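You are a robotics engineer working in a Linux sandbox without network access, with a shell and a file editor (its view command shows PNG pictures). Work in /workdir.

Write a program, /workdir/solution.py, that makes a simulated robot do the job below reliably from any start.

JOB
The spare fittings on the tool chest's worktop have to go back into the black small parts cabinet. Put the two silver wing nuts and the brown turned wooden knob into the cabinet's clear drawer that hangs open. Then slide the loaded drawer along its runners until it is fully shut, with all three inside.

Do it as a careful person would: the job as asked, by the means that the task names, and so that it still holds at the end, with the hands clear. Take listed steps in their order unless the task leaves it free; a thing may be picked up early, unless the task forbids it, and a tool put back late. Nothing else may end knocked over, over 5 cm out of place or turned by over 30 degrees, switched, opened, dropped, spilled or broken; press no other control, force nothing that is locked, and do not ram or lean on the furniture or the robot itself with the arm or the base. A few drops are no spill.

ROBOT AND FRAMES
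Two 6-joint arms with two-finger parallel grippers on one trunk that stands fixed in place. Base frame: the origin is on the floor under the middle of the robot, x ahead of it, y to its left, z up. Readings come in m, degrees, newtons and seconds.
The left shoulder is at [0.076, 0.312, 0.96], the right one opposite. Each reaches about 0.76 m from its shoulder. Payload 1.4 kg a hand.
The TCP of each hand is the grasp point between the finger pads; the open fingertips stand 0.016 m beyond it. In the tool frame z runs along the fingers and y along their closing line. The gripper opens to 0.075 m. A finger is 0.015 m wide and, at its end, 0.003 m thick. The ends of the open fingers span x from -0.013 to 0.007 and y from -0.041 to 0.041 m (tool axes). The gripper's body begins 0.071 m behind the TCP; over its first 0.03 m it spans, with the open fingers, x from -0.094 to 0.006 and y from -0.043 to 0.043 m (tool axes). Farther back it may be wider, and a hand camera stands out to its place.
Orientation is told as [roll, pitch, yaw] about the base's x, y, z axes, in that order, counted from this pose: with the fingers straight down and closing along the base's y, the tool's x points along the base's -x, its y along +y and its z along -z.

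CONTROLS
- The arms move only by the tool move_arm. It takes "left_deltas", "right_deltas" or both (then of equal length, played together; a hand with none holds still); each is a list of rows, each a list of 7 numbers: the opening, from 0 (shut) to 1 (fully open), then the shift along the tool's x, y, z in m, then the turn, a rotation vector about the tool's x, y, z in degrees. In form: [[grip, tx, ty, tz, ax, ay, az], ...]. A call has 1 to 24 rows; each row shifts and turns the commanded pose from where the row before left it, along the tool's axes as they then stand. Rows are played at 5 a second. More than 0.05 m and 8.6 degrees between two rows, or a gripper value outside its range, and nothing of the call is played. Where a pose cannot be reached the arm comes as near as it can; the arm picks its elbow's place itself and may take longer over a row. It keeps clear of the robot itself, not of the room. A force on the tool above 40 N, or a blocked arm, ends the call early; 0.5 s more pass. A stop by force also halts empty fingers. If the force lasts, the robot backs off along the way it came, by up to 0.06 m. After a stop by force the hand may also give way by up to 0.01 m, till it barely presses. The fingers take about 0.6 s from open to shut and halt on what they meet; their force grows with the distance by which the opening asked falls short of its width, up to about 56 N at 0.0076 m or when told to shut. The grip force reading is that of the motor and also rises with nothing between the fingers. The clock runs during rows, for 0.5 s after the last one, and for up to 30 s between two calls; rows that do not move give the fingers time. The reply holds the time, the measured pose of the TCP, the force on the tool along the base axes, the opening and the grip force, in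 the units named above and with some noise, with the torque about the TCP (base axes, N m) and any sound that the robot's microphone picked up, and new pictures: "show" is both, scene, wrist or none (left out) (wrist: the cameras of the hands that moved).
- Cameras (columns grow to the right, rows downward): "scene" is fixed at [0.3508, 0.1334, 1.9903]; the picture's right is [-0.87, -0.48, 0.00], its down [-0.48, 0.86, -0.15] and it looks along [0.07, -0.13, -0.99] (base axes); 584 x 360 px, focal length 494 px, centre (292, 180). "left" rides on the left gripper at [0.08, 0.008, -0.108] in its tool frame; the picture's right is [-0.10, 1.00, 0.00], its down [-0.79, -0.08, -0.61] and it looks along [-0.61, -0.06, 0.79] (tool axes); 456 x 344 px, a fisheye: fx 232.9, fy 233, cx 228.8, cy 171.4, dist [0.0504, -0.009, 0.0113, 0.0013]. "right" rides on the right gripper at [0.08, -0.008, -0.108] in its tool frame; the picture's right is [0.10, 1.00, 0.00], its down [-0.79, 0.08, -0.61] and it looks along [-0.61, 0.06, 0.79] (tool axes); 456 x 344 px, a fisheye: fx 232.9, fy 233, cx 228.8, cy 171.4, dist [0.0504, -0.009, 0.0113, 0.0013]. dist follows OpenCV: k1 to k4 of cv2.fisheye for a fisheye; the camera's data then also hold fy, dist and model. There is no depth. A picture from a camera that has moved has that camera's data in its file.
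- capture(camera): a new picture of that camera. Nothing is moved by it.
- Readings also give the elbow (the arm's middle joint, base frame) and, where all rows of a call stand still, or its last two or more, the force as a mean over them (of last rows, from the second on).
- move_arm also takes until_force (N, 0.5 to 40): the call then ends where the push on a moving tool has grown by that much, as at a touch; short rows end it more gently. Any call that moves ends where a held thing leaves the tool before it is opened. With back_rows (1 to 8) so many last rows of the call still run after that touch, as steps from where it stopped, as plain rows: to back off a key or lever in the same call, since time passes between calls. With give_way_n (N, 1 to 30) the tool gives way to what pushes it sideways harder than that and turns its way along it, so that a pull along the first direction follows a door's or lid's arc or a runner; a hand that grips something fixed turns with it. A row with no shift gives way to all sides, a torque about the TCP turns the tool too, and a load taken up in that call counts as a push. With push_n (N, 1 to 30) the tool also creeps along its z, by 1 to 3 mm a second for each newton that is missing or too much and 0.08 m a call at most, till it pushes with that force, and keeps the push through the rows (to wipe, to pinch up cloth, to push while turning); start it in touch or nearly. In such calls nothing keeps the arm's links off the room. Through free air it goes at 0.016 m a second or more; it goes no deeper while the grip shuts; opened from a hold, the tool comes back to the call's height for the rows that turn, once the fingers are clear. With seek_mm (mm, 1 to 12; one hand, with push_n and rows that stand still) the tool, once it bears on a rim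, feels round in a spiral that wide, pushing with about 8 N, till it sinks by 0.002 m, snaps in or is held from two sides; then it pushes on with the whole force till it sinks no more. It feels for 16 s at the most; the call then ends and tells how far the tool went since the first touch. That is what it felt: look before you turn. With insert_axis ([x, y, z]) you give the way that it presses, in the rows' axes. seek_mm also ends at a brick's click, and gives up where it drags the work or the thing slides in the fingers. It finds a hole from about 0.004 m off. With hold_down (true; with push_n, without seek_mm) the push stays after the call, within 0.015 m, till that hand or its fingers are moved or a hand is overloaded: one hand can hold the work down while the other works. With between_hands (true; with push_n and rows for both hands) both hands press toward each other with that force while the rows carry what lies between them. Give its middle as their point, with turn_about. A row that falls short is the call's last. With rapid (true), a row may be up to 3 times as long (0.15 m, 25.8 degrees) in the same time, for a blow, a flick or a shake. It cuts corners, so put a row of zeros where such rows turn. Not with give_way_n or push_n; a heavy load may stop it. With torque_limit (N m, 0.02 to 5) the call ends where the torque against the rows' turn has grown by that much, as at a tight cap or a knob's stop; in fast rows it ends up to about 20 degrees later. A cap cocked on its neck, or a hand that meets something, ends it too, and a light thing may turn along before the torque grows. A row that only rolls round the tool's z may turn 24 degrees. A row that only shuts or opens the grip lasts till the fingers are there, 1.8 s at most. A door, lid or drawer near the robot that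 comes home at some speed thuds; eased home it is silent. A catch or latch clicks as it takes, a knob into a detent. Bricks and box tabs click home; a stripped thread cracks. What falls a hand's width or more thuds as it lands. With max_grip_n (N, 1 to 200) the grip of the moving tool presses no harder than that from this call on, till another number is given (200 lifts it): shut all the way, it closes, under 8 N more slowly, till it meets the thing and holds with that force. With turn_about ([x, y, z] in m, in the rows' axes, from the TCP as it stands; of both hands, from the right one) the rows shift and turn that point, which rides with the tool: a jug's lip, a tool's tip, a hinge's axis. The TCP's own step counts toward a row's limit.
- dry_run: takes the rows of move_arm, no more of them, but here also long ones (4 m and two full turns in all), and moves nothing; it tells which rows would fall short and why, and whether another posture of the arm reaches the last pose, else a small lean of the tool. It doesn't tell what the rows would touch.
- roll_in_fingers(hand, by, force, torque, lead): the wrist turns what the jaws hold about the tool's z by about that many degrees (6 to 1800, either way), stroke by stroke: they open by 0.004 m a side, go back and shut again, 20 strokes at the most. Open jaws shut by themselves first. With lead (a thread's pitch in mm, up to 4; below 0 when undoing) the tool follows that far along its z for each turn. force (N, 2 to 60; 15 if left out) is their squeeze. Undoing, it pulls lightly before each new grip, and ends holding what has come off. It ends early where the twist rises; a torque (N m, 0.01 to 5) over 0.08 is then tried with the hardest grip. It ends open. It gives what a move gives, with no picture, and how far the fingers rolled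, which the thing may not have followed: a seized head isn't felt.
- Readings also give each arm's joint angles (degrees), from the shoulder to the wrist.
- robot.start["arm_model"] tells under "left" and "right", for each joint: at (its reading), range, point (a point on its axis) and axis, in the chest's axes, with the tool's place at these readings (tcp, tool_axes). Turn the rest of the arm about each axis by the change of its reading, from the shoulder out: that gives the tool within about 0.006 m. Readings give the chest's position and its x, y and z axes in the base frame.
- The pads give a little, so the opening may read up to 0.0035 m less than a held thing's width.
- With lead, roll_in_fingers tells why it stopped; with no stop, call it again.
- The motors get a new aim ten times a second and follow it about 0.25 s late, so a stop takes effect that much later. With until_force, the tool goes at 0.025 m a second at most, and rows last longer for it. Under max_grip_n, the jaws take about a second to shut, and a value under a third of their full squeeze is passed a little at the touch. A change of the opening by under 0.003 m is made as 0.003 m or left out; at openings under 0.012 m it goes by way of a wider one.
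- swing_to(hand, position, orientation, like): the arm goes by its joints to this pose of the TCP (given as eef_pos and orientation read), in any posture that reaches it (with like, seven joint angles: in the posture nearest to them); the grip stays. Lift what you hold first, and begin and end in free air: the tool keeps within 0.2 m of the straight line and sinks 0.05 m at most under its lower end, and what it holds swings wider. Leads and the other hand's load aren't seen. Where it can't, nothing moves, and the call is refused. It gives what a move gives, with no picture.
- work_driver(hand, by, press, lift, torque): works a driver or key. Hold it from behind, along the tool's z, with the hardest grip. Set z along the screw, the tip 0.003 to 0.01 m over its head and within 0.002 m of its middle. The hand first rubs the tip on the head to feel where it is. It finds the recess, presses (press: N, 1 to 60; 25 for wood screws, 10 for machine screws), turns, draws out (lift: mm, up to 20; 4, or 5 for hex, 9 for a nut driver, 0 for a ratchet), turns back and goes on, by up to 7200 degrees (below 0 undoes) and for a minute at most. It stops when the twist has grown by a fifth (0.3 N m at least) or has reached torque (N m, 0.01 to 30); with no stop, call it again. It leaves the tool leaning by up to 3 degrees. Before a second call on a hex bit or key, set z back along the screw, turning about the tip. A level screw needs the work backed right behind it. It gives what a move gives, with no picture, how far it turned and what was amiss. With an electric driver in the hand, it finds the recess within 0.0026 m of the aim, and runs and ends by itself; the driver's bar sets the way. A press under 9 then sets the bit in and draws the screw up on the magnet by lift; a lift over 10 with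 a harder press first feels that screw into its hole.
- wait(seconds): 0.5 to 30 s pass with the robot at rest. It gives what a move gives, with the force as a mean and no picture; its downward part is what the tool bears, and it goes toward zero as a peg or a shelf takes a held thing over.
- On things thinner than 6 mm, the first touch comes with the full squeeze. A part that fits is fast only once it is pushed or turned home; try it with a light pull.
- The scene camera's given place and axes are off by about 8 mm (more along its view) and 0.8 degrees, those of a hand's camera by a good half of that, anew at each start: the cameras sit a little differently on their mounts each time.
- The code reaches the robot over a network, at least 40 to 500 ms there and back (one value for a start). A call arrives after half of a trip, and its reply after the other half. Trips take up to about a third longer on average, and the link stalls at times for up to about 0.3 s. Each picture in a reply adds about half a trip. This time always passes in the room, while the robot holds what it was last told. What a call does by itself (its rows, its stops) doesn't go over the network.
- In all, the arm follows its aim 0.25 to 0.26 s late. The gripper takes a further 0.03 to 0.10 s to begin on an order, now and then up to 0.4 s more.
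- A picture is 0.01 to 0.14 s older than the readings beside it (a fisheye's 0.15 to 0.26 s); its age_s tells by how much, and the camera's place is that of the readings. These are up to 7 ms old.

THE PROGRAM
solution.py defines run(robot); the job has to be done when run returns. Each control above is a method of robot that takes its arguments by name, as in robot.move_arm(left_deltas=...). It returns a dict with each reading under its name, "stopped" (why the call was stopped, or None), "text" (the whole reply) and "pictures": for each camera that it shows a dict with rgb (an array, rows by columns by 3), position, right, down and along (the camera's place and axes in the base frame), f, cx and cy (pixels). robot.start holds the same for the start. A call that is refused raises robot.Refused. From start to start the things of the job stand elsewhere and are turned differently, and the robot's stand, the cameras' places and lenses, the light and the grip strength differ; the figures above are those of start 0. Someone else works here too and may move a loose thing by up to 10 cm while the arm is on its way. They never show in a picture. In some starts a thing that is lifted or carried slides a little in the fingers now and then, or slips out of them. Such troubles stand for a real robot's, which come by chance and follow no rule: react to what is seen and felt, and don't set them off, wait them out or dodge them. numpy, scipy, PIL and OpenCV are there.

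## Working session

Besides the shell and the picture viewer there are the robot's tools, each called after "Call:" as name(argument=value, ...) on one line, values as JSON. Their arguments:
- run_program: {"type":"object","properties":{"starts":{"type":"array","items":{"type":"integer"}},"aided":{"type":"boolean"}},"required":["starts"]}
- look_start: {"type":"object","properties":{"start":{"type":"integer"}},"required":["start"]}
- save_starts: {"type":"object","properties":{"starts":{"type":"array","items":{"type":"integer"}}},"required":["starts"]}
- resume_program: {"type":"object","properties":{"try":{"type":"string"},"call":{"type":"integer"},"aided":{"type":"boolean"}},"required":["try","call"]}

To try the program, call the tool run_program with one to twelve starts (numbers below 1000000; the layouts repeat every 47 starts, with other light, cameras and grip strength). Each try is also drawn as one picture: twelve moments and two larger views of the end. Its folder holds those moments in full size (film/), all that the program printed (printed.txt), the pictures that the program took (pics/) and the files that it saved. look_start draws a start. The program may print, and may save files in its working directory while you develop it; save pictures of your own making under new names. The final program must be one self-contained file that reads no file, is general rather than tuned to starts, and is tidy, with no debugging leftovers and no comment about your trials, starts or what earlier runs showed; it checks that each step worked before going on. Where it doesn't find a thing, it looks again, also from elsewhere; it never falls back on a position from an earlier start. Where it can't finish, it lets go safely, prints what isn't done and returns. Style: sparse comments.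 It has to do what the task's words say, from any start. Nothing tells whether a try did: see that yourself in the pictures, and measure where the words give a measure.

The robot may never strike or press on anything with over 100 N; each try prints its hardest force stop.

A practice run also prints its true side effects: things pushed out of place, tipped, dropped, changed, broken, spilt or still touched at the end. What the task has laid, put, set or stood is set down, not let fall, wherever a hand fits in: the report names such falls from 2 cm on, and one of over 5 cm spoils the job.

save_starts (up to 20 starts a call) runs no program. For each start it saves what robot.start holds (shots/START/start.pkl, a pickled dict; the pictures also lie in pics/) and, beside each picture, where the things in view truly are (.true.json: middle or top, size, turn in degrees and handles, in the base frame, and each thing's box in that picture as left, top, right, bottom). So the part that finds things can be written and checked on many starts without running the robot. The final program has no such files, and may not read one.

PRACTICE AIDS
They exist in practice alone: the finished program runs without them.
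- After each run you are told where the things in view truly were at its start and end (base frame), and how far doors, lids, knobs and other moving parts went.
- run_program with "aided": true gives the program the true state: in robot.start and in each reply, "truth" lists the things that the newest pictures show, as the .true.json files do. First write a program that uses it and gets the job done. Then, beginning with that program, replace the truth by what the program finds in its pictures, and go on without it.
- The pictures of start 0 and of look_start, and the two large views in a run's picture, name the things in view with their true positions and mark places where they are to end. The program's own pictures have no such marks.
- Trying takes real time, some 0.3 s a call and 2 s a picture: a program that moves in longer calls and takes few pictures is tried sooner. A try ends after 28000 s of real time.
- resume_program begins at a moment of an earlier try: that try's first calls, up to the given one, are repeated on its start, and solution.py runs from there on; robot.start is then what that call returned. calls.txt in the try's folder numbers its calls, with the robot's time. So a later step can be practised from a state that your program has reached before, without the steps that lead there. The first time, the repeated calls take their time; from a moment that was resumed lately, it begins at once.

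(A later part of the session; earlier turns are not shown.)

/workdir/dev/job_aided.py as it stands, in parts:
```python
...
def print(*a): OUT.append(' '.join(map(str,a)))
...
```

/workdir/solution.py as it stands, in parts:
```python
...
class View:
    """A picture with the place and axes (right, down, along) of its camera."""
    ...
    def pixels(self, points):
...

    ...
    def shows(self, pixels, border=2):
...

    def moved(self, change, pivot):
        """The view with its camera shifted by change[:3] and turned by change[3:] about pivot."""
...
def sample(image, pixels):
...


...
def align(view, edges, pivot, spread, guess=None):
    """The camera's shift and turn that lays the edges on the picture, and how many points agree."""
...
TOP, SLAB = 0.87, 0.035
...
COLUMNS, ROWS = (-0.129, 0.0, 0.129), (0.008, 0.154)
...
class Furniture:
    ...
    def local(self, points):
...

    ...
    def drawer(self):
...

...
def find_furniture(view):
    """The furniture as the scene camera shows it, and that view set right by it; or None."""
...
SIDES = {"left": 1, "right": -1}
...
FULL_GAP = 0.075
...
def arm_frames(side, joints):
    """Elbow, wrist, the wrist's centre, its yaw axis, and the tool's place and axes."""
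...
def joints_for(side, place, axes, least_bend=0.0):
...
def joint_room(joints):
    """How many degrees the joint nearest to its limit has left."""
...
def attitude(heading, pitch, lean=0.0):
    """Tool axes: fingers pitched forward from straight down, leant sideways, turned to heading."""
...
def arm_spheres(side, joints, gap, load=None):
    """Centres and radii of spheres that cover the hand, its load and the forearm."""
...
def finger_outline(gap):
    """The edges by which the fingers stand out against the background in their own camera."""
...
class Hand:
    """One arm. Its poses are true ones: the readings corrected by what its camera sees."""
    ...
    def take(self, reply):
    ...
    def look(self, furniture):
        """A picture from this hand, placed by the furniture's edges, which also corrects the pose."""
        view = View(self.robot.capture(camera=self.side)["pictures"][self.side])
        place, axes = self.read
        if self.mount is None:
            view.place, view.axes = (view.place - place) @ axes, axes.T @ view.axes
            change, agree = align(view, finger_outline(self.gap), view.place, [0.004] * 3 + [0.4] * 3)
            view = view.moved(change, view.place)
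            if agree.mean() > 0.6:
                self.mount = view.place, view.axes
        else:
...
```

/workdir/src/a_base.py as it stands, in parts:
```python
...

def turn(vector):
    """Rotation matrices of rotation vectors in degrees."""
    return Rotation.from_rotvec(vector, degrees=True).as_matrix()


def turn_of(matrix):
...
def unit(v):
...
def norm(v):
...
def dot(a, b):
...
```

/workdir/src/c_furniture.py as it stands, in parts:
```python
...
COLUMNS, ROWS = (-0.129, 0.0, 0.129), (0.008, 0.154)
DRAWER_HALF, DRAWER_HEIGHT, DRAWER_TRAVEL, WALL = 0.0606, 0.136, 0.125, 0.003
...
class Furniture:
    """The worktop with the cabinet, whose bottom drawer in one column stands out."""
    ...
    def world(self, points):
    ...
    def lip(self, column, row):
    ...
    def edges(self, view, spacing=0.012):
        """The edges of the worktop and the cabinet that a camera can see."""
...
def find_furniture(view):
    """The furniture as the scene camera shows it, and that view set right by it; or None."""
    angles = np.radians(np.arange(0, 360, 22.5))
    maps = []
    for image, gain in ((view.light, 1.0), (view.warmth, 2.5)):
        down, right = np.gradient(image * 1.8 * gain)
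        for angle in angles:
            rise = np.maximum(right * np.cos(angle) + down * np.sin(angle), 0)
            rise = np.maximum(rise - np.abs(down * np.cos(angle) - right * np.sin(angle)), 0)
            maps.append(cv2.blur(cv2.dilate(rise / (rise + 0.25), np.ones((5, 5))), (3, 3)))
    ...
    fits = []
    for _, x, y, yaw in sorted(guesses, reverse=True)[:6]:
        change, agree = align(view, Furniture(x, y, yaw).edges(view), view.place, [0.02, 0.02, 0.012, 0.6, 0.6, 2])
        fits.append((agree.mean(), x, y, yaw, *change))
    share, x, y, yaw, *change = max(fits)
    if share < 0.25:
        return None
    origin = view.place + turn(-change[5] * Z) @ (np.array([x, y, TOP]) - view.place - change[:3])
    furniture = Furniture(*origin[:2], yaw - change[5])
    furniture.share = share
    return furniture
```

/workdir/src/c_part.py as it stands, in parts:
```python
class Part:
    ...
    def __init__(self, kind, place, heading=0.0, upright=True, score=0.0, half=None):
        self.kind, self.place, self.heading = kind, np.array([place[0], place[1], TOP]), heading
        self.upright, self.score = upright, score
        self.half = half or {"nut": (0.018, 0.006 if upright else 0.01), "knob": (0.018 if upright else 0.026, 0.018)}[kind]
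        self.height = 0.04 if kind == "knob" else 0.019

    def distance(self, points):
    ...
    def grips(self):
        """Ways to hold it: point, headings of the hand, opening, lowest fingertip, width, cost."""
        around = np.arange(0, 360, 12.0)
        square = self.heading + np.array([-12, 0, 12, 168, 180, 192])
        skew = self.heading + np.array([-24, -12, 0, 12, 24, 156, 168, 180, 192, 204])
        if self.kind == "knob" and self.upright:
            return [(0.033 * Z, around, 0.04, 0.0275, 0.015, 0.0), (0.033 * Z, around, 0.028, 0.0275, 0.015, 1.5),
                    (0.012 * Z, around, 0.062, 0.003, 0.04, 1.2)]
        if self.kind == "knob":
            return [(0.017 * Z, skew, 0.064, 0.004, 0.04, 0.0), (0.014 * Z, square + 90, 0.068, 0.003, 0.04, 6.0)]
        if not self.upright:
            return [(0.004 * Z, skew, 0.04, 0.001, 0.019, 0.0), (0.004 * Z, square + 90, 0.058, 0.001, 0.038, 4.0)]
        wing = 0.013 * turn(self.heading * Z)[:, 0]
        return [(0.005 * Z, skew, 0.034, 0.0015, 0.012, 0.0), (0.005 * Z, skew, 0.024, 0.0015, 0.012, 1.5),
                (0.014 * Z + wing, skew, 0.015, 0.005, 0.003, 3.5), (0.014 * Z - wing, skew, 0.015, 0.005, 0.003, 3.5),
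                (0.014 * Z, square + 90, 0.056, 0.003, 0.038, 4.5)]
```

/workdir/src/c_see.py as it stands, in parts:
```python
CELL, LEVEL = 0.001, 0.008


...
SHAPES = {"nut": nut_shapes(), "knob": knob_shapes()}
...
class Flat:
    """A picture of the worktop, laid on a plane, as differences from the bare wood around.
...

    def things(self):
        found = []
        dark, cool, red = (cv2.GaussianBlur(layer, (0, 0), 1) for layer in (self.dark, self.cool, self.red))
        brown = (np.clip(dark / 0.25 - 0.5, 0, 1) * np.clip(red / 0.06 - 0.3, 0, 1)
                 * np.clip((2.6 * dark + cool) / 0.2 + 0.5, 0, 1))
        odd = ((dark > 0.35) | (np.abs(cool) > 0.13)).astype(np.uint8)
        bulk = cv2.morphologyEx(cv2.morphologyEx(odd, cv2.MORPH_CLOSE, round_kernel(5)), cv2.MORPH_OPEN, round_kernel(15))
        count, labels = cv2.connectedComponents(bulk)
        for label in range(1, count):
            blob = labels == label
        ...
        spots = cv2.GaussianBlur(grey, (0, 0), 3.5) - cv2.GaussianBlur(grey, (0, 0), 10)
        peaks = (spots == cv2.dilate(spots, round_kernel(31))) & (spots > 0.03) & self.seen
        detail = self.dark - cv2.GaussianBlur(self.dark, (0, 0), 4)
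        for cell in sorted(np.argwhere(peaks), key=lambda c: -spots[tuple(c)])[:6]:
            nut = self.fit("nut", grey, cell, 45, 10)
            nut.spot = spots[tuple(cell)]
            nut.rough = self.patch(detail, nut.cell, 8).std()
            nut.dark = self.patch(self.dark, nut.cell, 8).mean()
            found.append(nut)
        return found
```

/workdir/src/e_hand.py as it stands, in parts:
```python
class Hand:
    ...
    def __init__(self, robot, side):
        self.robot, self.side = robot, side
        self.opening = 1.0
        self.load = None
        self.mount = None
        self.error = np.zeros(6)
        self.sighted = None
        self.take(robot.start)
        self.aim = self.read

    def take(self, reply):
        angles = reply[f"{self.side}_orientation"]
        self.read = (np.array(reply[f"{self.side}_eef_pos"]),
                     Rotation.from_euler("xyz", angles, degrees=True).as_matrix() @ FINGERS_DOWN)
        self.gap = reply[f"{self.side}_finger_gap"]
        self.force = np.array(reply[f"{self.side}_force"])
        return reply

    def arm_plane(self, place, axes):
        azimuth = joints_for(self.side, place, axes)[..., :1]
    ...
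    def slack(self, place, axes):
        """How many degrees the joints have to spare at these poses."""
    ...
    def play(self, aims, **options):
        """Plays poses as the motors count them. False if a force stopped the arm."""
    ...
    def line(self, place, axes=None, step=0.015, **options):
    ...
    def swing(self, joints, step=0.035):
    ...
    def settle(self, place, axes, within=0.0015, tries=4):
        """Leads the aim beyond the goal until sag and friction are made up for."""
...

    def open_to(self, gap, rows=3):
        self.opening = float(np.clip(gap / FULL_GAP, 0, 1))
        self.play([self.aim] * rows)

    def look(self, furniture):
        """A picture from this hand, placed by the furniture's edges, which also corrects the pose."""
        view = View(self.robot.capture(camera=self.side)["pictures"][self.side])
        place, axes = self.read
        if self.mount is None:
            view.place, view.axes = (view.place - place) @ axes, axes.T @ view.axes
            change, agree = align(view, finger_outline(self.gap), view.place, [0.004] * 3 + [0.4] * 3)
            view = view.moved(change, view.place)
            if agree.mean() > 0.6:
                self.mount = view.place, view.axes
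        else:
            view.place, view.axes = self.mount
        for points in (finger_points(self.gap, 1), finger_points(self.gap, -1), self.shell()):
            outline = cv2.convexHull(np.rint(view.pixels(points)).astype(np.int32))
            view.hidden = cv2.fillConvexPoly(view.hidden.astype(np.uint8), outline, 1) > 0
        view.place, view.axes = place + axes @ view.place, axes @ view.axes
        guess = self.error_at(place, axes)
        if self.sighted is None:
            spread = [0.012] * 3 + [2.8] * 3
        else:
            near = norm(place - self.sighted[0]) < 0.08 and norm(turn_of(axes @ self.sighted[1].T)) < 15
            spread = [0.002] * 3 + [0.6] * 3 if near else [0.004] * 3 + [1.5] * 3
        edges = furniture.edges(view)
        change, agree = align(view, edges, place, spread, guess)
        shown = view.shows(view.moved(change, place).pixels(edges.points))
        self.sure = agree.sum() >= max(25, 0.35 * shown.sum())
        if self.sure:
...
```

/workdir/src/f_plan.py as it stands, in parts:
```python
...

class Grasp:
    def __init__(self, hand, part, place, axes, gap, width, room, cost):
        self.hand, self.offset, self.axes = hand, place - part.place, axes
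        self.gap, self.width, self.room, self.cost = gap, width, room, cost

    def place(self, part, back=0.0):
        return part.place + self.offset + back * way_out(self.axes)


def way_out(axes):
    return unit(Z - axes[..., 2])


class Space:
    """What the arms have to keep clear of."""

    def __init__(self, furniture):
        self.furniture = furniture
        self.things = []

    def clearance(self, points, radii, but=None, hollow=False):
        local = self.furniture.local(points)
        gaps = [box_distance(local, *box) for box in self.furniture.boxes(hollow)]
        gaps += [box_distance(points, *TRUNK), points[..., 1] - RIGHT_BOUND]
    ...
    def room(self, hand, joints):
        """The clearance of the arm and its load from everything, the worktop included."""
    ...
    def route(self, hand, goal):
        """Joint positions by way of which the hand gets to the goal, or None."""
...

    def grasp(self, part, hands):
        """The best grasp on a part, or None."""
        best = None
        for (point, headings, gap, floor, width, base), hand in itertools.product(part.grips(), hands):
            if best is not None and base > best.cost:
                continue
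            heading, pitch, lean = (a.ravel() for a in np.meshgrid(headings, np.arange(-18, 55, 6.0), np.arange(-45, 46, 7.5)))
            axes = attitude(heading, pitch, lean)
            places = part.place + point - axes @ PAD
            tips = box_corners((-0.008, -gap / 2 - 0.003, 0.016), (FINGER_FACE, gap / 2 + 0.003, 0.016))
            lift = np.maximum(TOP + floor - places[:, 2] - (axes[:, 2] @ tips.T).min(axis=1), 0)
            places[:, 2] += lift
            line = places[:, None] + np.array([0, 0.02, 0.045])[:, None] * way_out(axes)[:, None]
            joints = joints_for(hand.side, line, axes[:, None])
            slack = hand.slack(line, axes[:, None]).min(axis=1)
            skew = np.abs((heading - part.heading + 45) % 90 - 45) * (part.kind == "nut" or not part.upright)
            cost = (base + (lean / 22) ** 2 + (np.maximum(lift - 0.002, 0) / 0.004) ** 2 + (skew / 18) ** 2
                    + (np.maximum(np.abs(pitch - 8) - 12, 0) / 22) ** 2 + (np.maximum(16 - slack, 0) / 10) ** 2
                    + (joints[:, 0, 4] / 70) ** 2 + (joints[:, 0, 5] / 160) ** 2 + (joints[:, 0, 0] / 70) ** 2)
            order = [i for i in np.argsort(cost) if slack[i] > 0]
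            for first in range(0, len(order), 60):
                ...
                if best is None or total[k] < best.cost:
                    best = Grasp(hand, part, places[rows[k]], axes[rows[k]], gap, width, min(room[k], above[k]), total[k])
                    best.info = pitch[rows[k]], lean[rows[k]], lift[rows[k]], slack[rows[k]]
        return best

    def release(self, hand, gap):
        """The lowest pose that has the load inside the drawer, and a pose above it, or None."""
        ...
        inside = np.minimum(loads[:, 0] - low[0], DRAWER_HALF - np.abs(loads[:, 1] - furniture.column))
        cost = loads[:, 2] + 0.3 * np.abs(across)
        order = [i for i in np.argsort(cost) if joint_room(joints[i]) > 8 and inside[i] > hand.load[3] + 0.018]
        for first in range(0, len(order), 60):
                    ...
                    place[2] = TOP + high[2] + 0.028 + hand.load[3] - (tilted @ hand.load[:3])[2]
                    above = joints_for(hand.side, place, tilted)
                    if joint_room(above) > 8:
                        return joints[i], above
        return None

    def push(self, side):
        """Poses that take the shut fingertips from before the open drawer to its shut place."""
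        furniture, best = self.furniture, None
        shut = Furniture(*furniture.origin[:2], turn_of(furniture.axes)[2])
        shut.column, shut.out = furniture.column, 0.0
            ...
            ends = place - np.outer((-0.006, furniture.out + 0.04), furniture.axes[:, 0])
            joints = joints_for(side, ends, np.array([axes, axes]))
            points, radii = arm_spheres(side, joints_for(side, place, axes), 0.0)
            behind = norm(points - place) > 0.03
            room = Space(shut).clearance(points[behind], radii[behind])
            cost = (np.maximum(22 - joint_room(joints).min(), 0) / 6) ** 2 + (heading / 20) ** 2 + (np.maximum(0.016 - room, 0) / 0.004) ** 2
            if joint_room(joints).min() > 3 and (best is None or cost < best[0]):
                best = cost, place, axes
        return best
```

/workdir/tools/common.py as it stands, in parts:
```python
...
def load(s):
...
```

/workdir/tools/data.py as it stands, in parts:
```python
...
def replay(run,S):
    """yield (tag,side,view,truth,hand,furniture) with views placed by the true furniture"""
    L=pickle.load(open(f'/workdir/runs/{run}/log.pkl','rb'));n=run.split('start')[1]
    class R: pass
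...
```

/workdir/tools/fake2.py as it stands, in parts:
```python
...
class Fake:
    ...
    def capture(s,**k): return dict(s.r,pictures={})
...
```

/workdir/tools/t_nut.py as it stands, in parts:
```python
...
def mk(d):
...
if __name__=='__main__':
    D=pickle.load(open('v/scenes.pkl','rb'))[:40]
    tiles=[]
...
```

```bash
cd /workdir && cat >> src/c_furniture.py <<'E'
def drawer_out(view, furniture, column):
    """How far a bottom drawer stands out: where the bare wood before it ends."""
    x, y = np.mgrid[-0.16:0.015:0.001, -0.055:0.056:0.005]
    points = furniture.world(np.stack([x, y + column, np.full(x.shape, ROWS[0])], -1))
    fall = np.median(-ndimage.gaussian_filter1d(sample(view.warmth, view.pixels(points)), 2.5, axis=0, order=1), axis=1)
    first = np.argmax(fall > 0.45 * fall.max())
    return -x[first + fall[first:first + 10].argmax(), 0]


E
cat src/[a-f]_*.py > solution.py; python3 - <<'E'
import sys;sys.path.insert(0,'tools')
from t_nut import *
D=pickle.load(open('v/scenes.pkl','rb'));A=[]
for d in D:
    v,F=mk(d);A.append([S.drawer_out(v,F,c)*1000 for c in S.COLUMNS])
A=np.array(A);print(np.percentile(A,[0,5,50,95,100],axis=0).T)
print([(i,a.round().tolist()) for i,a in enumerate(A) if abs(a[0]-126)>4 or a[1:].max()>6])
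D=[d for d in pickle.load(open('v/d1.pkl','rb')) if d['side']=='scene']
for run in sorted({d['run'] for d in D}):
    o=[]
    for d in D:
        if d['run']==run:
            v,F=mk(d);ch,ag=S.align(v,F.edges(v),v.place,[0.008,0.008,0.012,0.6,0.6,0.6]);v=v.moved(ch,v.place);o.append(round(1000*S.drawer_out(v,F,F.column)))
    print(run,o)
E
```

```text
[[120.   121.   124.   130.   140.  ]
 [ -1.    -1.    -0.     2.05   5.  ]
 [ -2.    -1.05  -0.     2.05   4.  ]]
[(1, [121.0, -0.0, -0.0]), (4, [133.0, -0.0, -0.0]), (15, [120.0, 1.0, 1.0]), (17, [140.0, 5.0, 4.0]), (35, [121.0, 1.0, 1.0]), (37, [121.0, -0.0, 1.0]), (40, [121.0, -0.0, -0.0]), (41, [121.0, -0.0, -0.0]), (55, [121.0, 2.0, 2.0]), (56, [121.0, 1.0, 1.0]), (58, [121.0, 1.0, -0.0])]
008_start0 [126, 126, 126, 126, 0]
009_start11 [123, 123, 123, 123, 123, 123, 122, 122, 123, 1]
009_start17 [140, 140, 140, 140, 140, 140, 140, 139, 139, 150, 139, 5]
009_start2 [124, 124, 124, 125, 124, 119, 123, 1]
009_start20 [124, 124, 124, 123, 124, 6, 124, 2]
```

```bash
cd /workdir && python3 - <<'E'
s=open('src/c_furniture.py').read()
i=s.index('def drawer_out')
s=s[:i]+'''def drawer_out(view, furniture, column):
    """How far a bottom drawer stands out: where the bare wood ends on either side of its lip."""
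    outs = []
    for sign in (1, -1):
        x, y = np.mgrid[-0.16:0.015:0.001, 0.043:0.056:0.002]
        points = furniture.world(np.stack([x, column + sign * y, np.full(x.shape, ROWS[0])], -1))
        fall = -ndimage.gaussian_filter1d(sample(view.warmth, view.pixels(points)).mean(axis=1), 2.5, order=1)
        first = np.argmax(fall > 0.45 * fall.max())
        outs.append(-x[first + fall[first:first + 10].argmax(), 0])
    return float(np.clip(min(outs), 0, DRAWER_TRAVEL))


'''
s=s.replace('''    furniture = Furniture(*origin[:2], yaw - change[5])
    furniture.share = share
    return furniture
''','''    return Furniture(*origin[:2], yaw - change[5])
''').replace('"""The furniture as the scene camera shows it, and that view set right by it; or None."""','"""The place of the worktop and its cabinet in a picture from above, or None."""')
open('src/c_furniture.py','w').write(s)
E
cat src/[a-f]_*.py > solution.py; python3 - <<'E'
import sys;sys.path.insert(0,'tools')
from t_nut import *
D=pickle.load(open('v/scenes.pkl','rb'));A=[]
for d in D:
    v,F=mk(d);A.append([S.drawer_out(v,F,c)*1000 for c in S.COLUMNS])
A=np.array(A);print(np.percentile(A,[0,5,50,95,100],axis=0).T)
D=[d for d in pickle.load(open('v/d1.pkl','rb')) if d['side']=='scene']
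for run in sorted({d['run'] for d in D}):
    o=[]
    for d in D:
        if d['run']==run:
            v,F=mk(d);ch,ag=S.align(v,F.edges(v),v.place,[0.008,0.008,0.012,0.6,0.6,0.6]);v=v.moved(ch,v.place);o.append(round(1000*S.drawer_out(v,F,F.column)))
    print(run,o)
# mount calibration agreement by kind of picture
import collections
for run in sorted({d['run'] for d in D}):
    L=pickle.load(open(f'runs/{run}/log.pkl','rb'));st=pickle.load(open(f"shots/{run.split('start')[1]}/start.pkl",'rb'))
    class R: start=st
    H={s:S.Hand(R,s) for s in S.SIDES}
    def cal(h,pic,tag):
        v=S.View(pic);p,a=h.read;v.place,v.axes=(v.place-p)@a,a.T@v.axes
        ch,ag=S.align(v,S.finger_outline(h.gap),v.place,[0.004]*3+[0.4]*3);return f"{tag} {ag.mean():.2f} {(ch[:3]*1000).round(1)}"
    out={s:[cal(H[s],st['pictures'][s],'start')] for s in H}
    for tag,n,k,r in L:
        if n!='capture': [h.take(r) for h in H.values()]
        elif tag=='survey': out[k['camera']].append(cal(H[k['camera']],r['pictures'][k['camera']],tag))
    print(run,out)
E
```

```text
[[120.   120.95 123.   125.   125.  ]
 [  0.    -0.     0.     3.     5.  ]
 [  0.     0.     0.     1.     4.  ]]
008_start0 [123, 123, 123, 123, 0]
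009_start11 [123, 124, 122, 123, 123, 122, 122, 122, 123, 0]
009_start17 [125, 125, 125, 125, 125, 125, 125, 6, 125, 125, 125, 1]
009_start2 [124, 125, 124, 125, 124, 6, 123, 1]
009_start20 [124, 123, 124, 6, 124, 6, 124, 1]
008_start0 {'left': ['start 1.00 [ 0.  -1.4  1.8]', 'survey 0.97 [ 0.4 -1.7  0.8]'], 'right': ['start 0.97 [-2.9 -2.4 -0. ]', 'survey 0.97 [-2.9 -2.6  0. ]']}
009_start11 {'left': ['start 0.77 [ 4.6 -0.5 -5.1]', 'survey 0.94 [ 5.5 -1.  -6.7]'], 'right': ['start 0.98 [-6.8  1.6  0.7]', 'survey 0.92 [-6.8  2.1  1. ]']}
009_start17 {'left': ['start 1.00 [ 0.6 -1.1 -0.2]', 'survey 0.98 [ 0.3 -0.6  0.5]'], 'right': ['start 1.00 [-7.  -0.1  0.9]', 'survey 0.96 [-7.  -0.   1.1]']}
009_start2 {'left': ['start 0.99 [-2.3 -4.   2.6]', 'survey 0.98 [-2.4 -3.7  3.2]'], 'right': ['start 1.00 [2.3 1.4 0.1]', 'survey 0.95 [ 1.9  1.6 -0.1]']}
009_start20 {'left': ['start 1.00 [ 4.6  0.5 -3.5]', 'survey 0.95 [ 4.1  0.4 -3.2]'], 'right': ['start 0.98 [-1.4 -6.   7.4]', 'survey 0.81 [-1.  -5.7  6.7]']}
```

```bash
cd /workdir && cat > src/g_job.py <<'E'
PARK = {"left": joints_for("left", np.array([0.22, 0.45, 1.05]), attitude(45, 12)),
        "right": joints_for("right", np.array([0.28, -0.3, 1.03]), attitude(0, 12))}
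# Where the left hand looks over the worktop from: x, y, z, heading, pitch. Mirrored for the right.
LOOKOUTS = ((-0.3, 0.13, 0.2, -20, 38), (-0.33, 0.1, 0.19, -20, 5), (-0.21, 0.25, 0.15, 0, 20),
            (-0.24, 0.02, 0.15, -20, 20))


class Trouble(Exception):
    """A step that didn't work."""


class Job:
    def __init__(self, robot):
        self.robot = robot
        self.hands = [Hand(robot, side) for side in SIDES]
        self.furniture = self.space = self.scene = None
        self.missing = {"nut": 2, "knob": 1}
        self.unseen, self.missed = [], []
        self.shut = False

    def work(self):
        self.find_drawer()
        for _ in range(14):
            parts = self.parts() or self.search()
            if not parts:
                break
            self.store(parts)
        if any(self.missing.values()):
            raise Trouble("not all parts could be put into the drawer")
        for _ in range(3):
            self.push_drawer()
            if self.shut:
                return
        raise Trouble("the drawer doesn't stay shut")

    def go(self, hand, goal):
        for _ in range(3):
            stops = self.space.route(hand, goal)
            if stops is None:
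                break
            if all(hand.swing(stop) for stop in stops):
                return
            hand.check_load()
            hand.look(self.furniture)
        raise Trouble(f"the {hand.side} hand finds no free way")

    def park(self, hand):
        if np.abs(hand.joints - PARK[hand.side]).max() > 12:
            self.go(hand, PARK[hand.side])

    def picture_from_above(self):
        view = View(self.robot.capture(camera="scene")["pictures"]["scene"])
        if self.scene is not None:
            view.place, view.axes = self.scene.place, self.scene.axes
        return view

    def find_drawer(self):
        for hand in self.hands:
            hand.calibrate(self.robot.start["pictures"][hand.side])
            if hand.pose[0][2] < TOP + 0.1:
                hand.line(hand.pose[0] * (1, 1, 0) + (TOP + 0.1) * Z, step=0.025)
            hand.swing(PARK[hand.side])
        for _ in range(3):
            view = self.picture_from_above()
            furniture = self.furniture = find_furniture(view)
            if furniture is not None:
                break
        else:
            raise Trouble("the cabinet can't be seen")
        change, _ = align(view, furniture.edges(view), view.place, [0.005, 0.005, 0.012, 0.6, 0.6, 0.3])
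        self.scene = view.moved(change, view.place)
        furniture.out, furniture.column = max((drawer_out(self.scene, furniture, y), y) for y in COLUMNS)
        if furniture.out < 0.07:
            raise Trouble("no drawer stands open far enough")
        self.space = Space(furniture)
        self.note(self.scene)
        for hand in self.hands:
            self.look_out(hand, LOOKOUTS[0])
            self.park(hand)

    def note(self, view):
        """Adds what a view shows to the known things."""
        for thing in Flat(view, self.furniture).things():
            if not any(known.distance(thing.place) < 0.012 for known in self.space.things):
                self.space.things.append(thing)

    def scan(self):
        """A new look from above, which replaces what was known of the parts."""
        self.scene = self.picture_from_above()
        for hand in self.hands:
            hand.hide_in(self.scene)
        self.space.things = [thing for thing in self.space.things if thing.kind == "other"]
        self.note(self.scene)
        out = drawer_out(self.scene, self.furniture, self.furniture.column)
        if abs(out - self.furniture.out) > 0.004:
            self.furniture.out = out

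    def look_out(self, hand, lookout):
        x, y, z, heading, pitch = np.multiply(lookout, (1, SIDES[hand.side], 1, SIDES[hand.side], 1))
        pose = self.furniture.world((x, y, z)), self.furniture.axes @ attitude(heading, pitch)
        joints = joints_for(hand.side, *pose)
        if hand.slack(*pose) > 0 and self.space.room(hand, joints) > 0.025:
            hand.opening = 1.0
            self.go(hand, joints)
            self.note(hand.look(self.furniture))

    def parts(self):
        """The parts on the worktop, without those that a close look has found to be none."""
        return [thing for thing in self.space.things if thing.kind != "other"
                and count_near(self.unseen, thing) < (3 if self.missing[thing.kind] else 1)]

    def search(self):
        for hand in self.hands:
            for lookout in LOOKOUTS:
                if any(self.missing.values()) and not self.parts():
                    self.look_out(hand, lookout)
            self.park(hand)
        return self.parts()

    def store(self, parts):
        """Tries to bring the easiest of the parts into the drawer, and checks what came of it."""
        grasps = [grasp for grasp in map(self.plan, parts) if grasp is not None]
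        if not grasps:
            raise Trouble("no part can be reached")
        grasp = min(grasps, key=lambda g: g.cost + 5 * count_near(self.unseen, g.part) - 5 * g.part.score)
        kind, before, lifted, released = grasp.part.kind, self.scene, False, False
        try:
            grasp = self.pick(grasp)
            lifted = True
            self.drop_in(grasp)
            released = True
        except Trouble as trouble:
            print(f"Trying again: {trouble}.")
            self.set_down()
            self.robot.wait(seconds=2)
        for hand in self.hands:
            self.park(hand)
        self.scan()
        arrived = drawer_changed(before, self.scene, self.furniture)
        gone = sum(part.kind == kind for part in self.parts()) < self.missing[kind]
        if lifted and released + arrived + gone >= 2:
            self.missing[kind] = max(0, self.missing[kind] - 1)

    def plan(self, part):
        grasp = self.space.grasp(part, self.hands, [way for place, way in self.missed if norm(place - part.place) < 0.02])
        return grasp if grasp is not None and grasp.room > -0.004 else None

    def pick(self, grasp):
        part = grasp.part
        for _ in range(4):
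            hand = grasp.hand
            for other in self.hands:
                if other is not hand:
                    self.park(other)
            hand.opening = grasp.gap / FULL_GAP
            self.go(hand, joints_for(hand.side, grasp.place(grasp.back), grasp.axes))
            try:
                if self.reach(grasp):
                    hand.open_to(0)
                    hand.take_load(grasp)
            finally:
                if dot(hand.pose[0] - grasp.place(grasp.back), way_out(grasp.axes)) < -0.015:
                    hand.line(hand.pose[0] + (grasp.back - grasp.depth(hand.pose[0])) * way_out(grasp.axes))
            if hand.opening == 0:
                if hand.load is None:
                    self.missed.append((part.place, grasp.way))
                    raise Trouble(f"the fingers shut beside the {part.kind}")
                self.space.things.remove(part)
                return grasp
            grasp = self.plan(part)
            if grasp is None:
                break
        raise Trouble(f"the hand doesn't get round the {part.kind}")

    def reach(self, grasp):
        """Brings the open fingers round the part. False if it no longer lies as it was planned for."""
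        hand, part = grasp.hand, grasp.part
        for back, step, within in ((0.03, 0.015, 0.003), (0.0, 0.008, 0.0015)):
            self.sight(hand, part)
            if not grasp.still_fits():
                return False
            if back and grasp.room < 0.02:
                hand.settle(grasp.place(grasp.back), grasp.axes, 0.004)
            if not hand.line(grasp.place(back), grasp.axes, step):
                return False
            hand.settle(grasp.place(back), grasp.axes, within)
        return True

    def sight(self, hand, part):
        """Corrects the part's place by a close look."""
        view = hand.look(self.furniture)
        flat = Flat(view, self.furniture, near=part.place)
        alike = [thing for thing in flat.things() if thing.kind == part.kind and norm(thing.place - part.place) < 0.04]
        if not alike:
            if flat.shows(part) and not count_near(self.unseen, part):
                self.unseen.append((part.place, None))
                raise Trouble(f"the {part.kind} isn't where it was seen")
            return
        seen = min(alike, key=lambda thing: norm(thing.place - part.place))
        if flat.shows(seen):
            # A flat view tells little of the distance.
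            ray = seen.place - view.place
            along, slant = unit(ray * (1, 1, 0)), norm(ray[:2]) / ray[2]
            part.place = seen.place - along * dot(seen.place - part.place, along) * slant**2 / (6 + slant**2)
            part.heading, part.upright = seen.heading, seen.upright

    def drop_in(self, grasp):
        hand = grasp.hand
        hand.check_load()
        gap = min(hand.gap + 0.02, FULL_GAP)
        poses = self.space.release(hand, gap)
        if poses is None:
            raise Trouble(f"the {hand.side} hand doesn't reach into the drawer")
        inside, above = poses
        self.go(hand, above)
        hand.look(self.furniture)
        hand.settle(*arm_frames(hand.side, above)[4:], 0.005, tries=2)
        hand.check_load()
        try:
            arrived = hand.swing(inside, 0.012)
            hand.check_load()
            if not arrived:
                raise Trouble("the hand is stopped over the drawer")
            hand.settle(*arm_frames(hand.side, inside)[4:], 0.004, tries=2)
            hand.check_load()
            hand.open_to(gap, rows=4)
            hand.load = None
        finally:
            hand.swing(above, 0.02)

    def set_down(self):
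        """Puts what a hand still holds back where it was taken from."""
        for hand in self.hands:
            if hand.load is not None:
                grasp = hand.grasp
                try:
                    self.go(hand, joints_for(hand.side, grasp.place(grasp.back), grasp.axes))
                    hand.look(self.furniture)
                    hand.line(grasp.place(0.002), grasp.axes, 0.008)
                except Trouble:
                    if hand.load is not None:
                        raise
                    continue
                hand.open_to(grasp.gap)
                hand.load = None
                hand.line(grasp.place(grasp.back))

    def push_drawer(self):
        furniture, inward = self.furniture, self.furniture.axes[:, 0]
        pushes = [push for push in map(self.space.push, self.hands) if push is not None]
        if not pushes:
            raise Trouble("the drawer's front can't be reached")
        _, hand, home, axes = min(pushes, key=lambda push: push[0])
        start = home - (furniture.out + 0.035) * inward
        hand.opening = 0.0
        self.go(hand, joints_for(hand.side, start, axes))
        hand.look(furniture)
        hand.settle(start, axes, 0.005, tries=2)
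        clicked = False
        if hand.line(home - 0.018 * inward, axes, 0.008):
            hand.look(furniture)
            sliding = -dot(hand.force, inward)
            for _ in range(14):
                place, aim_axes = hand.aim
                moving = hand.play([(place + step * inward, aim_axes) for step in (0.0015, 0.003)], until_force=20)
                if clicked or not moving or -dot(hand.force, inward) > sliding + 12:
                    break
                clicked = "click" in hand.heard
        home_felt = clicked or dot(home - hand.pose[0], inward) < 0.008
        furniture.out = max(0.0, dot(home - hand.pose[0], inward) - 0.003)
        hand.line(hand.pose[0] - 0.06 * inward + 0.01 * Z)
        self.park(hand)
        furniture.out = drawer_out(self.picture_from_above(), furniture, furniture.column)
        self.shut = home_felt and furniture.out < 0.007

    def give_up(self, reason):
        try:
            if self.space is not None:
                self.set_down()
                for hand in self.hands:
                    self.park(hand)
        except (Trouble, self.robot.Refused) as trouble:
            print(f"The hands can't be cleared: {trouble}.")
        print(f"Not done: {reason}. Outside the drawer: {self.missing['nut']} wing nut(s) and "
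              f"{self.missing['knob']} knob; the drawer isn't shut.")


def count_near(marks, part):
    return sum(norm(place - part.place) < 0.02 for place, _ in marks)


def run(robot):
    job = Job(robot)
    try:
        job.work()
        print("Done: the wing nuts and the knob are in the drawer, and it is shut.")
    except (Trouble, robot.Refused) as trouble:
        job.give_up(trouble)
E
python3 - <<'E'
s=open('/workdir/src/g_job.py').read()
s=s.replace('''class Trouble(Exception):
    """A step that didn't work."""


''','')
open('/workdir/src/g_job.py','w').write(s)
s=open('/workdir/src/a_base.py').read()
s=s.replace('''def turn(vector):''','''class Trouble(Exception):
    """A step that didn't work."""


def turn(vector):''')
open('/workdir/src/a_base.py','w').write(s)

s=open('/workdir/src/e_hand.py').read()
s=s.replace("""        self.load = None
        self.mount = None
""","""        self.grasp = self.load = None
        self.mount, self.mount_share = None, -1
""")
s=s.replace("""        return reply

""","""        self.heard = str(reply.get("heard", ""))
        return reply

""")
s=s.replace("def open_to(self, gap, rows=3):","def open_to(self, gap, rows=2):")
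i=s.index('    def look(self');j=s.index('        for points in (finger_points')
s=s[:i]+'''    def take_load(self, grasp):
        if self.gap > 0.0008:
            middle = grasp.part.place + (0.014 if grasp.part.kind == "knob" else 0.009) * Z
            self.grasp, self.load = grasp, (*((middle - grasp.place()) @ grasp.axes), 0.022)

    def check_load(self):
        if self.load is not None and self.gap < 0.0008:
            self.load = None
            raise Trouble(f"the {self.grasp.part.kind} has slipped out")

    def hide_in(self, view):
        points, radii = arm_spheres(self.side, self.joints, self.gap)
        hidden = view.hidden.astype(np.uint8)
        for pixel, radius in zip(view.pixels(points), (radii + 0.02) * view.focal[0] / norm(points - view.place)):
            cv2.circle(hidden, np.rint(pixel).astype(int).tolist(), int(radius), 1, -1)
        view.hidden = hidden > 0

    def calibrate(self, picture):
        """Finds where the camera sits on the hand from the outline of the wide open fingers."""
        view = View(picture)
        place, axes = self.read
        view.place, view.axes = (view.place - place) @ axes, axes.T @ view.axes
        change, agree = align(view, finger_outline(self.gap), view.place, [0.004] * 3 + [0.4] * 3)
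        if agree.mean() > self.mount_share:
            view = view.moved(change * (agree.mean() > 0.5), view.place)
            self.mount, self.mount_share = (view.place, view.axes), agree.mean()

    def look(self, furniture):
        """A picture from this hand, placed by the furniture's edges, which also corrects the pose."""
        picture = self.robot.capture(camera=self.side)["pictures"][self.side]
        if self.gap > 0.07 and self.mount_share < 0.95:
            self.calibrate(picture)
        view = View(picture)
        view.place, view.axes = self.mount
        place, axes = self.read
'''+s[j:]
s=s.replace("spread = [0.012] * 3 + [2.8] * 3","spread = [0.014, 0.014, 0.01] + [2.8] * 3")
open('/workdir/src/e_hand.py','w').write(s)

s=open('/workdir/src/f_plan.py').read()
i=s.index('class Grasp:');j=s.index('def way_out')
s=s[:i]+'''class Grasp:
    """A pose of the open fingers round a part, which follows small corrections of the part's place."""

    def __init__(self, hand, part, way, place, axes, gap, room, cost):
        self.hand, self.part, self.way, self.axes = hand, part, way, axes
        self.offset, self.gap, self.room, self.cost = place - part.place, gap, room, cost
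        self.planned = part.place, part.heading, part.upright
        self.back = max([0.045] + [back for back in (0.06, 0.075, 0.09) if hand.slack(self.place(back), axes) > 8])

    def place(self, back=0.0):
        return self.part.place + self.offset + back * way_out(self.axes)

    def depth(self, place):
        return dot(place - self.place(), way_out(self.axes))

    def still_fits(self):
        place, heading, upright = self.planned
        part = self.part
        twist = 0 if part.kind == "knob" and upright else abs((part.heading - heading + 90) % 180 - 90)
        return part.upright == upright and twist < 16 and norm(part.place - place) < np.clip(self.room / 2, 0.005, 0.02)


'''+s[j:]
s=s.replace('''    def grasp(self, part, hands):
        """The best grasp on a part, or None."""''','''    def grasp(self, part, hands, failed=()):
        """The best grasp on a part, or None. Ways that have failed count against it."""''')
s=s.replace('''        for (point, headings, gap, floor, width, base), hand in itertools.product(part.grips(), hands):
''','''        for (number, (point, headings, gap, floor, base)), hand in itertools.product(enumerate(part.grips()), hands):
            way = hand.side, number
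            base += 2 * failed.count(way)
''')
s=s.replace("places[:, 2] += lift\n","places[:, 2] += lift - 0.0015 * min(len(failed), 2)\n")
s=s.replace('''best = Grasp(hand, part, places[rows[k]], axes[rows[k]], gap, width, min(room[k], above[k]), total[k])
                    best.info = pitch[rows[k]], lean[rows[k]], lift[rows[k]], slack[rows[k]]''','''best = Grasp(hand, part, way, places[rows[k]], axes[rows[k]], gap, room[k], total[k])''')
s=s.replace("if joint_room(joints[i]) > 8 and inside","if slack[i] > 6 and inside").replace("        cost = loads[:, 2] + 0.3","        slack = hand.slack(places, axes)\n        cost = loads[:, 2] + 0.3")
s=s.replace('''                    above = joints_for(hand.side, place, tilted)
                    if joint_room(above) > 8:
                        return joints[i], above''','''                    if hand.slack(place, tilted) > 6:
                        return joints[i], joints_for(hand.side, place, tilted)''')
s=s.replace('''    def push(self, side):
        """Poses that take the shut fingertips from before the open drawer to its shut place."""
        furniture, best = self.furniture, None
        shut = Furniture(*furniture.origin[:2], turn_of(furniture.axes)[2])''','''    def push(self, hand):
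        """The cost, hand and pose with which shut fingertips best touch the shut drawer, or None."""
        furniture, side, best = self.furniture, hand.side, None
        shut = Furniture(*furniture.origin[:2], furniture.yaw)''')
s=s.replace("            joints = joints_for(side, ends, np.array([axes, axes]))\n","            slack = hand.slack(ends, axes).min()\n").replace("joint_room(joints).min()","slack").replace("best = cost, place, axes","best = cost, hand, place, axes")
open('/workdir/src/f_plan.py','w').write(s)

s=open('/workdir/src/c_part.py').read()
import re
s=re.sub(r", (0\.015|0\.04|0\.019|0\.038|0\.012|0\.003), (\d\.\d)\)",r", \2)",s).replace("lowest fingertip, width, cost","lowest fingertip, cost")
s=s.replace('''        self.upright, self.score = upright, score
        self.half = half or {"nut": (0.018, 0.006 if upright else 0.01), "knob": (0.018 if upright else 0.026, 0.018)}[kind]
''','''        self.upright, self.score = upright, score
        self.half = half or {"nut": (0.018, 0.006 if upright else 0.01), "knob": (0.018 if upright else 0.026, 0.018)}[kind]
''')
open('/workdir/src/c_part.py','w').write(s);print(s[s.index('if self.kind == "knob" and'):])

s=open('/workdir/src/c_see.py').read()
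s=s.replace('''    def things(self):
''','''    def shows(self, part):
        """Whether nearly all of a part's place is in sight."""
        points = SHAPES[part.kind][part.upright] @ turn((part.heading - self.furniture.yaw) * Z).T
        cells = self.cells(self.furniture.local(part.place) + points)
        return ndimage.map_coordinates(self.seen.astype(float), cells.T, order=0).mean() > 0.8

    def things(self):
''')
s=s.replace('''            found.append(nut)
        return found
''','''            if RAW or (nut.score > 0.7 and nut.seen > 0.6 and nut.contrast > 0.08 and nut.rough > 0.06
                       and all(thing.distance(nut.place) > 0.01 for thing in found)):
                found.append(nut)
        return [thing for thing in found if RAW or thing.kind != "knob" or thing.score > 0.75]


def drawer_changed(before, after, furniture):
    """Whether two pictures from above differ by a thing on the drawer's floor."""
    low, high = furniture.drawer()
    x, y = np.mgrid[low[0] + 0.005:0.02:CELL, low[1] + 0.005:high[1] - 0.005:CELL]
    pixels = after.pixels(furniture.world(np.stack([x, y, np.full(x.shape, 0.018)], -1)))
    change = cv2.GaussianBlur(sample(after.light - before.light, pixels), (0, 0), 1.5)
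    change = cv2.GaussianBlur(np.abs(change - np.median(change)), (0, 0), 5)
    print("change", change.max(), np.median(change))
    return bool(change.max() > np.median(change) + 0.03)
''').replace("CELL, LEVEL = 0.001, 0.008","CELL, LEVEL = 0.001, 0.008\nRAW = False")
open('/workdir/src/c_see.py','w').write(s)
E
cat > dev/spy.py <<'E'


import pickle, builtins, sys
LOG, OUT, NOW = [], [], [0]
def print(*a): OUT.append(f"{NOW[0]:6.1f} #{len(LOG)} " + ' '.join(map(str, a)))
def mm(v): return np.round(np.asarray(v) * 1000).astype(int).tolist()
def brief(p): return f"{p.kind}{'' if p.upright else '(lying)'} {mm(p.place[:2])} {p.heading % 360:.0f} s{p.score:.2f}"
class Spy:
    def __init__(s, robot): s.robot = robot; s.start = robot.start; s.Refused = robot.Refused
    def __getattr__(s, n):
        def f(**k):
            fr = sys._getframe(1); names = []
            while fr: names.append(fr.f_code.co_name); fr = fr.f_back
            r = getattr(s.robot, n)(**k); NOW[0] = r.get('time_s', NOW[0]); LOG.append((' '.join(names[:5]), n, k, dict(r)))
            if r.get('stopped'): print('STOPPED', r['stopped'], names[:6])
            if 'heard' in r: print('heard', r['heard'])
            if 'out of reach' in r['text']: print('REACH', [l for l in r['text'].split('\n') if 'out of reach' in l], names[:6])
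            return r
        return f
def wrap(cls, name, after):
    old = getattr(cls, name)
    def new(*a, **k):
        r = old(*a, **k); after(r, *a); return r
    setattr(cls, name, new)
VIEWS = []
def keep(view, furniture, near):
    truth = next((r.get('truth') for _, _, _, r in LOG[::-1] if r.get('pictures')), None)
    VIEWS.append(dict(view=dict(view.__dict__), furniture=dict(furniture.__dict__), near=None if near is None else np.array(near), truth=truth, call=len(LOG)))
_init = Flat.__init__
def _new(self, view, furniture, near=None): keep(view, furniture, near); _init(self, view, furniture, near)
Flat.__init__ = _new
wrap(Flat, 'things', lambda r, f: print('  sees', '; '.join(map(brief, r))))
wrap(Hand, 'look', lambda r, h, f: print('  look', h.side, 'sure' if h.sure else 'UNSURE', mm(h.pose[0]), 'err', mm(h.error[:3]), h.error[3:].round(1)))
wrap(Job, 'plan', lambda g, j, p: print('plan', brief(p), g and (g.way, 'room', mm(g.room), 'cost', round(float(g.cost), 1), 'back', g.back, joints_for(g.hand.side, g.place(), g.axes).round().tolist())))
wrap(Hand, 'take_load', lambda r, h, g: print('GRIP', g.part.kind, 'gap', h.gap, 'miss', mm(h.pose[0] - g.place()), 'lead', mm(h.aim[0] - h.read[0]), 'F', h.force))
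wrap(Job, 'store', lambda r, j, p: print('MISSING', j.missing, 'out', j.furniture.out))
wrap(Job, 'find_drawer', lambda r, j: print('furniture', mm(j.furniture.origin), j.furniture.yaw, j.furniture.column, j.furniture.out, [h.mount_share for h in j.hands]))
wrap(Job, 'push_drawer', lambda r, j: print('PUSHED', j.shut, j.furniture.out))
_run = run
def run(robot):
    try: _run(Spy(robot))
    finally:
        for *_, r in LOG: r['pictures'] = {k: dict(v) for k, v in r.get('pictures', {}).items()}
        for v in VIEWS: v['view'].pop('light'); v['view'].pop('warmth')
        pickle.dump(LOG, open('log.pkl', 'wb')); pickle.dump(VIEWS, open('views.pkl', 'wb')); open('out.txt', 'w').write('\n'.join(OUT) + '\n')
        builtins.print('\n'.join(l for l in OUT if any(w in l for w in ('Trying', 'Done', 'done', 'STOPPED', 'REACH'))))
E
echo 'cat src/[a-g]_*.py dev/spy.py > solution.py' > mk.sh; sh mk.sh; python3 -c "import solution"; ls src
```

```text
if self.kind == "knob" and self.upright:
            return [(0.033 * Z, around, 0.04, 0.0275, 0.0), (0.033 * Z, around, 0.028, 0.0275, 1.5),
                    (0.012 * Z, around, 0.062, 0.003, 1.2)]
        if self.kind == "knob":
            return [(0.017 * Z, skew, 0.064, 0.004, 0.0), (0.014 * Z, square + 90, 0.068, 0.003, 6.0)]
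        if not self.upright:
            return [(0.004 * Z, skew, 0.04, 0.001, 0.0), (0.004 * Z, square + 90, 0.058, 0.001, 4.0)]
        wing = 0.013 * turn(self.heading * Z)[:, 0]
        return [(0.005 * Z, skew, 0.034, 0.0015, 0.0), (0.005 * Z, skew, 0.024, 0.0015, 1.5),
                (0.014 * Z + wing, skew, 0.015, 0.005, 3.5), (0.014 * Z - wing, skew, 0.015, 0.005, 3.5),
                (0.014 * Z, square + 90, 0.056, 0.003, 4.5)]



a_base.py
b_camera.py
c_furniture.py
c_part.py
c_see.py
d_arm.py
e_hand.py
f_plan.py
g_job.py
part_old.txt
```

Call:
run_program(starts=[6,17], aided=true)

```text
start 6: the program ran to its end; ended at 239 s after 116 calls; force stops 0; side effects: none; picture: runs/010_start6/film.png
truly, at the start (base frame, m): wing nut middle [0.581, 0.053, 0.88], turned -80.0 degrees; bottom right small parts cabinet drawer inside top [0.667, 0.041, 0.882], turned -90.0 degrees; wing nut middle [0.43, 0.084, 0.88], turned 3.0 degrees; turned wooden knob middle [0.551, -0.091, 0.889], turned -15.0 degrees; bottom right small parts cabinet drawer middle [0.666, 0.041, 0.93], slid to 0.1248 (shut 0.0, open 0.125); ruler middle [0.23, 0.57, 0.851], turned 0.0 degrees; sanding block middle [0.17, 0.64, 0.865], turned -10.0 degrees; wax tin lid middle [0.37, 0.68, 0.881], turned -90.0 degrees; wax tin middle [0.37, 0.68, 0.866], turned -90.0 degrees; eraser middle [0.4, 0.223, 0.876], turned -90.0 degrees; wood shaving middle [0.109, 0.717, 0.853], turned 39.0 degrees; wood shaving middle [0.285, 0.75, 0.852], turned 18.0 degrees; oil bottle cap middle [0.46, 0.82, 1.003], turned -90.0 degrees; oil bottle middle [0.46, 0.82, 0.929], turned -90.0 degrees; walnut panel middle [0.15, 0.86, 0.861], turned -93.0 degrees
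truly, at the end (base frame, m): wing nut middle [0.81, 0.019, 0.887], turned 1.0 degrees; bottom right small parts cabinet drawer inside top [0.792, 0.041, 0.882], turned -90.0 degrees; wing nut middle [0.832, 0.03, 0.887], turned -56.0 degrees; turned wooden knob middle [0.789, 0.07, 0.901], turned -60.0 degrees; bottom right small parts cabinet drawer middle [0.79, 0.041, 0.93], slid to -0.0 (shut 0.0, open 0.125); ruler middle [0.23, 0.57, 0.851], turned 0.0 degrees; wax tin lid middle [0.37, 0.68, 0.881], turned -90.0 degrees; wax tin middle [0.37, 0.68, 0.866], turned -90.0 degrees; eraser middle [0.4, 0.223, 0.876], turned -90.0 degrees
truly, parts that move: bottom right small parts cabinet drawer slides from 0 (shut) to 125 (open) mm: 124.8 at the start, -0 to 124.8 on the way, -0 at the end; top tool chest drawer slides from 0 (shut) to 445 (open) mm: 0 at the start, 0 to 0 on the way, 0 at the end; top left small parts cabinet drawer slides from 0 (shut) to 125 (open) mm: 0 at the start, 0 to 0 on the way, 0 at the end; top middle small parts cabinet drawer slides from 0 (shut) to 125 (open) mm: 0 at the start, 0 to 0 on the way, 0 at the end; bottom left small parts cabinet drawer slides from 0 (shut) to 125 (open) mm: 0 at the start, 0 to 0 on the way, 0 at the end; bottom middle small parts cabinet drawer slides from 0 (shut) to 125 (open) mm: 0 at the start, 0 to 0 on the way, 0 at the end; top right small parts cabinet drawer slides from 0 (shut) to 125 (open) mm: 0 at the start, 0 to 0 on the way, 0 at the end; second tool chest drawer slides from 0 (shut) to 445 (open) mm: 0 at the start, 0 to 0 on the way, 0 at the end
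 137.8 #66 Trying again: the right hand finds no free way.
 238.6 #116 Done: the wing nuts and the knob are in the drawer, and it is shut.

start 17: the program ran to its end; ended at 184 s after 98 calls; force stops 0; side effects: none; picture: runs/010_start17/film.png
truly, at the start (base frame, m): wing nut middle [0.553, 0.211, 0.88], turned -74.0 degrees; bottom right small parts cabinet drawer inside top [0.667, 0.041, 0.882], turned -90.0 degrees; wing nut middle [0.465, 0.096, 0.88], turned -23.0 degrees; turned wooden knob middle [0.626, 0.135, 0.889], turned -118.0 degrees; bottom right small parts cabinet drawer middle [0.666, 0.041, 0.93], slid to 0.1248 (shut 0.0, open 0.125); ruler middle [0.23, 0.57, 0.851], turned 0.0 degrees; sanding block middle [0.17, 0.64, 0.865], turned -10.0 degrees; wax tin lid middle [0.37, 0.68, 0.881], turned -90.0 degrees; wax tin middle [0.37, 0.68, 0.866], turned -90.0 degrees; eraser middle [0.468, 0.35, 0.876], turned -90.0 degrees; wood shaving middle [0.109, 0.717, 0.853], turned 39.0 degrees; wood shaving middle [0.285, 0.75, 0.852], turned 18.0 degrees; oil bottle cap middle [0.46, 0.82, 1.003], turned -90.0 degrees; oil bottle middle [0.46, 0.82, 0.929], turned -90.0 degrees; walnut panel middle [0.15, 0.86, 0.861], turned -93.0 degrees
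truly, at the end (base frame, m): wing nut middle [0.842, -0.002, 0.891], turned -86.0 degrees; bottom right small parts cabinet drawer inside top [0.792, 0.041, 0.882], turned -90.0 degrees; wing nut middle [0.776, 0.008, 0.891], turned -37.0 degrees; turned wooden knob middle [0.818, 0.038, 0.901], turned 69.0 degrees; bottom right small parts cabinet drawer middle [0.79, 0.041, 0.93], slid to -0.0 (shut 0.0, open 0.125); eraser middle [0.468, 0.35, 0.876], turned -90.0 degrees
truly, parts that move: bottom right small parts cabinet drawer slides from 0 (shut) to 125 (open) mm: 124.8 at the start, -0 to 124.8 on the way, -0 at the end; top tool chest drawer slides from 0 (shut) to 445 (open) mm: 0 at the start, 0 to 0 on the way, 0 at the end; top left small parts cabinet drawer slides from 0 (shut) to 125 (open) mm: 0 at the start, 0 to 0 on the way, 0 at the end; top middle small parts cabinet drawer slides from 0 (shut) to 125 (open) mm: 0 at the start, 0 to 0 on the way, 0 at the end; bottom left small parts cabinet drawer slides from 0 (shut) to 125 (open) mm: 0 at the start, 0 to 0 on the way, 0 at the end; bottom middle small parts cabinet drawer slides from 0 (shut) to 125 (open) mm: 0 at the start, 0 to 0 on the way, 0 at the end; top right small parts cabinet drawer slides from 0 (shut) to 125 (open) mm: 0 at the start, 0 to 0 on the way, 0 at the end; second tool chest drawer slides from 0 (shut) to 445 (open) mm: 0 at the start, 0 to 0 on the way, 0 at the end
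 183.6 #98 Done: the wing nuts and the knob are in the drawer, and it is shut.
```

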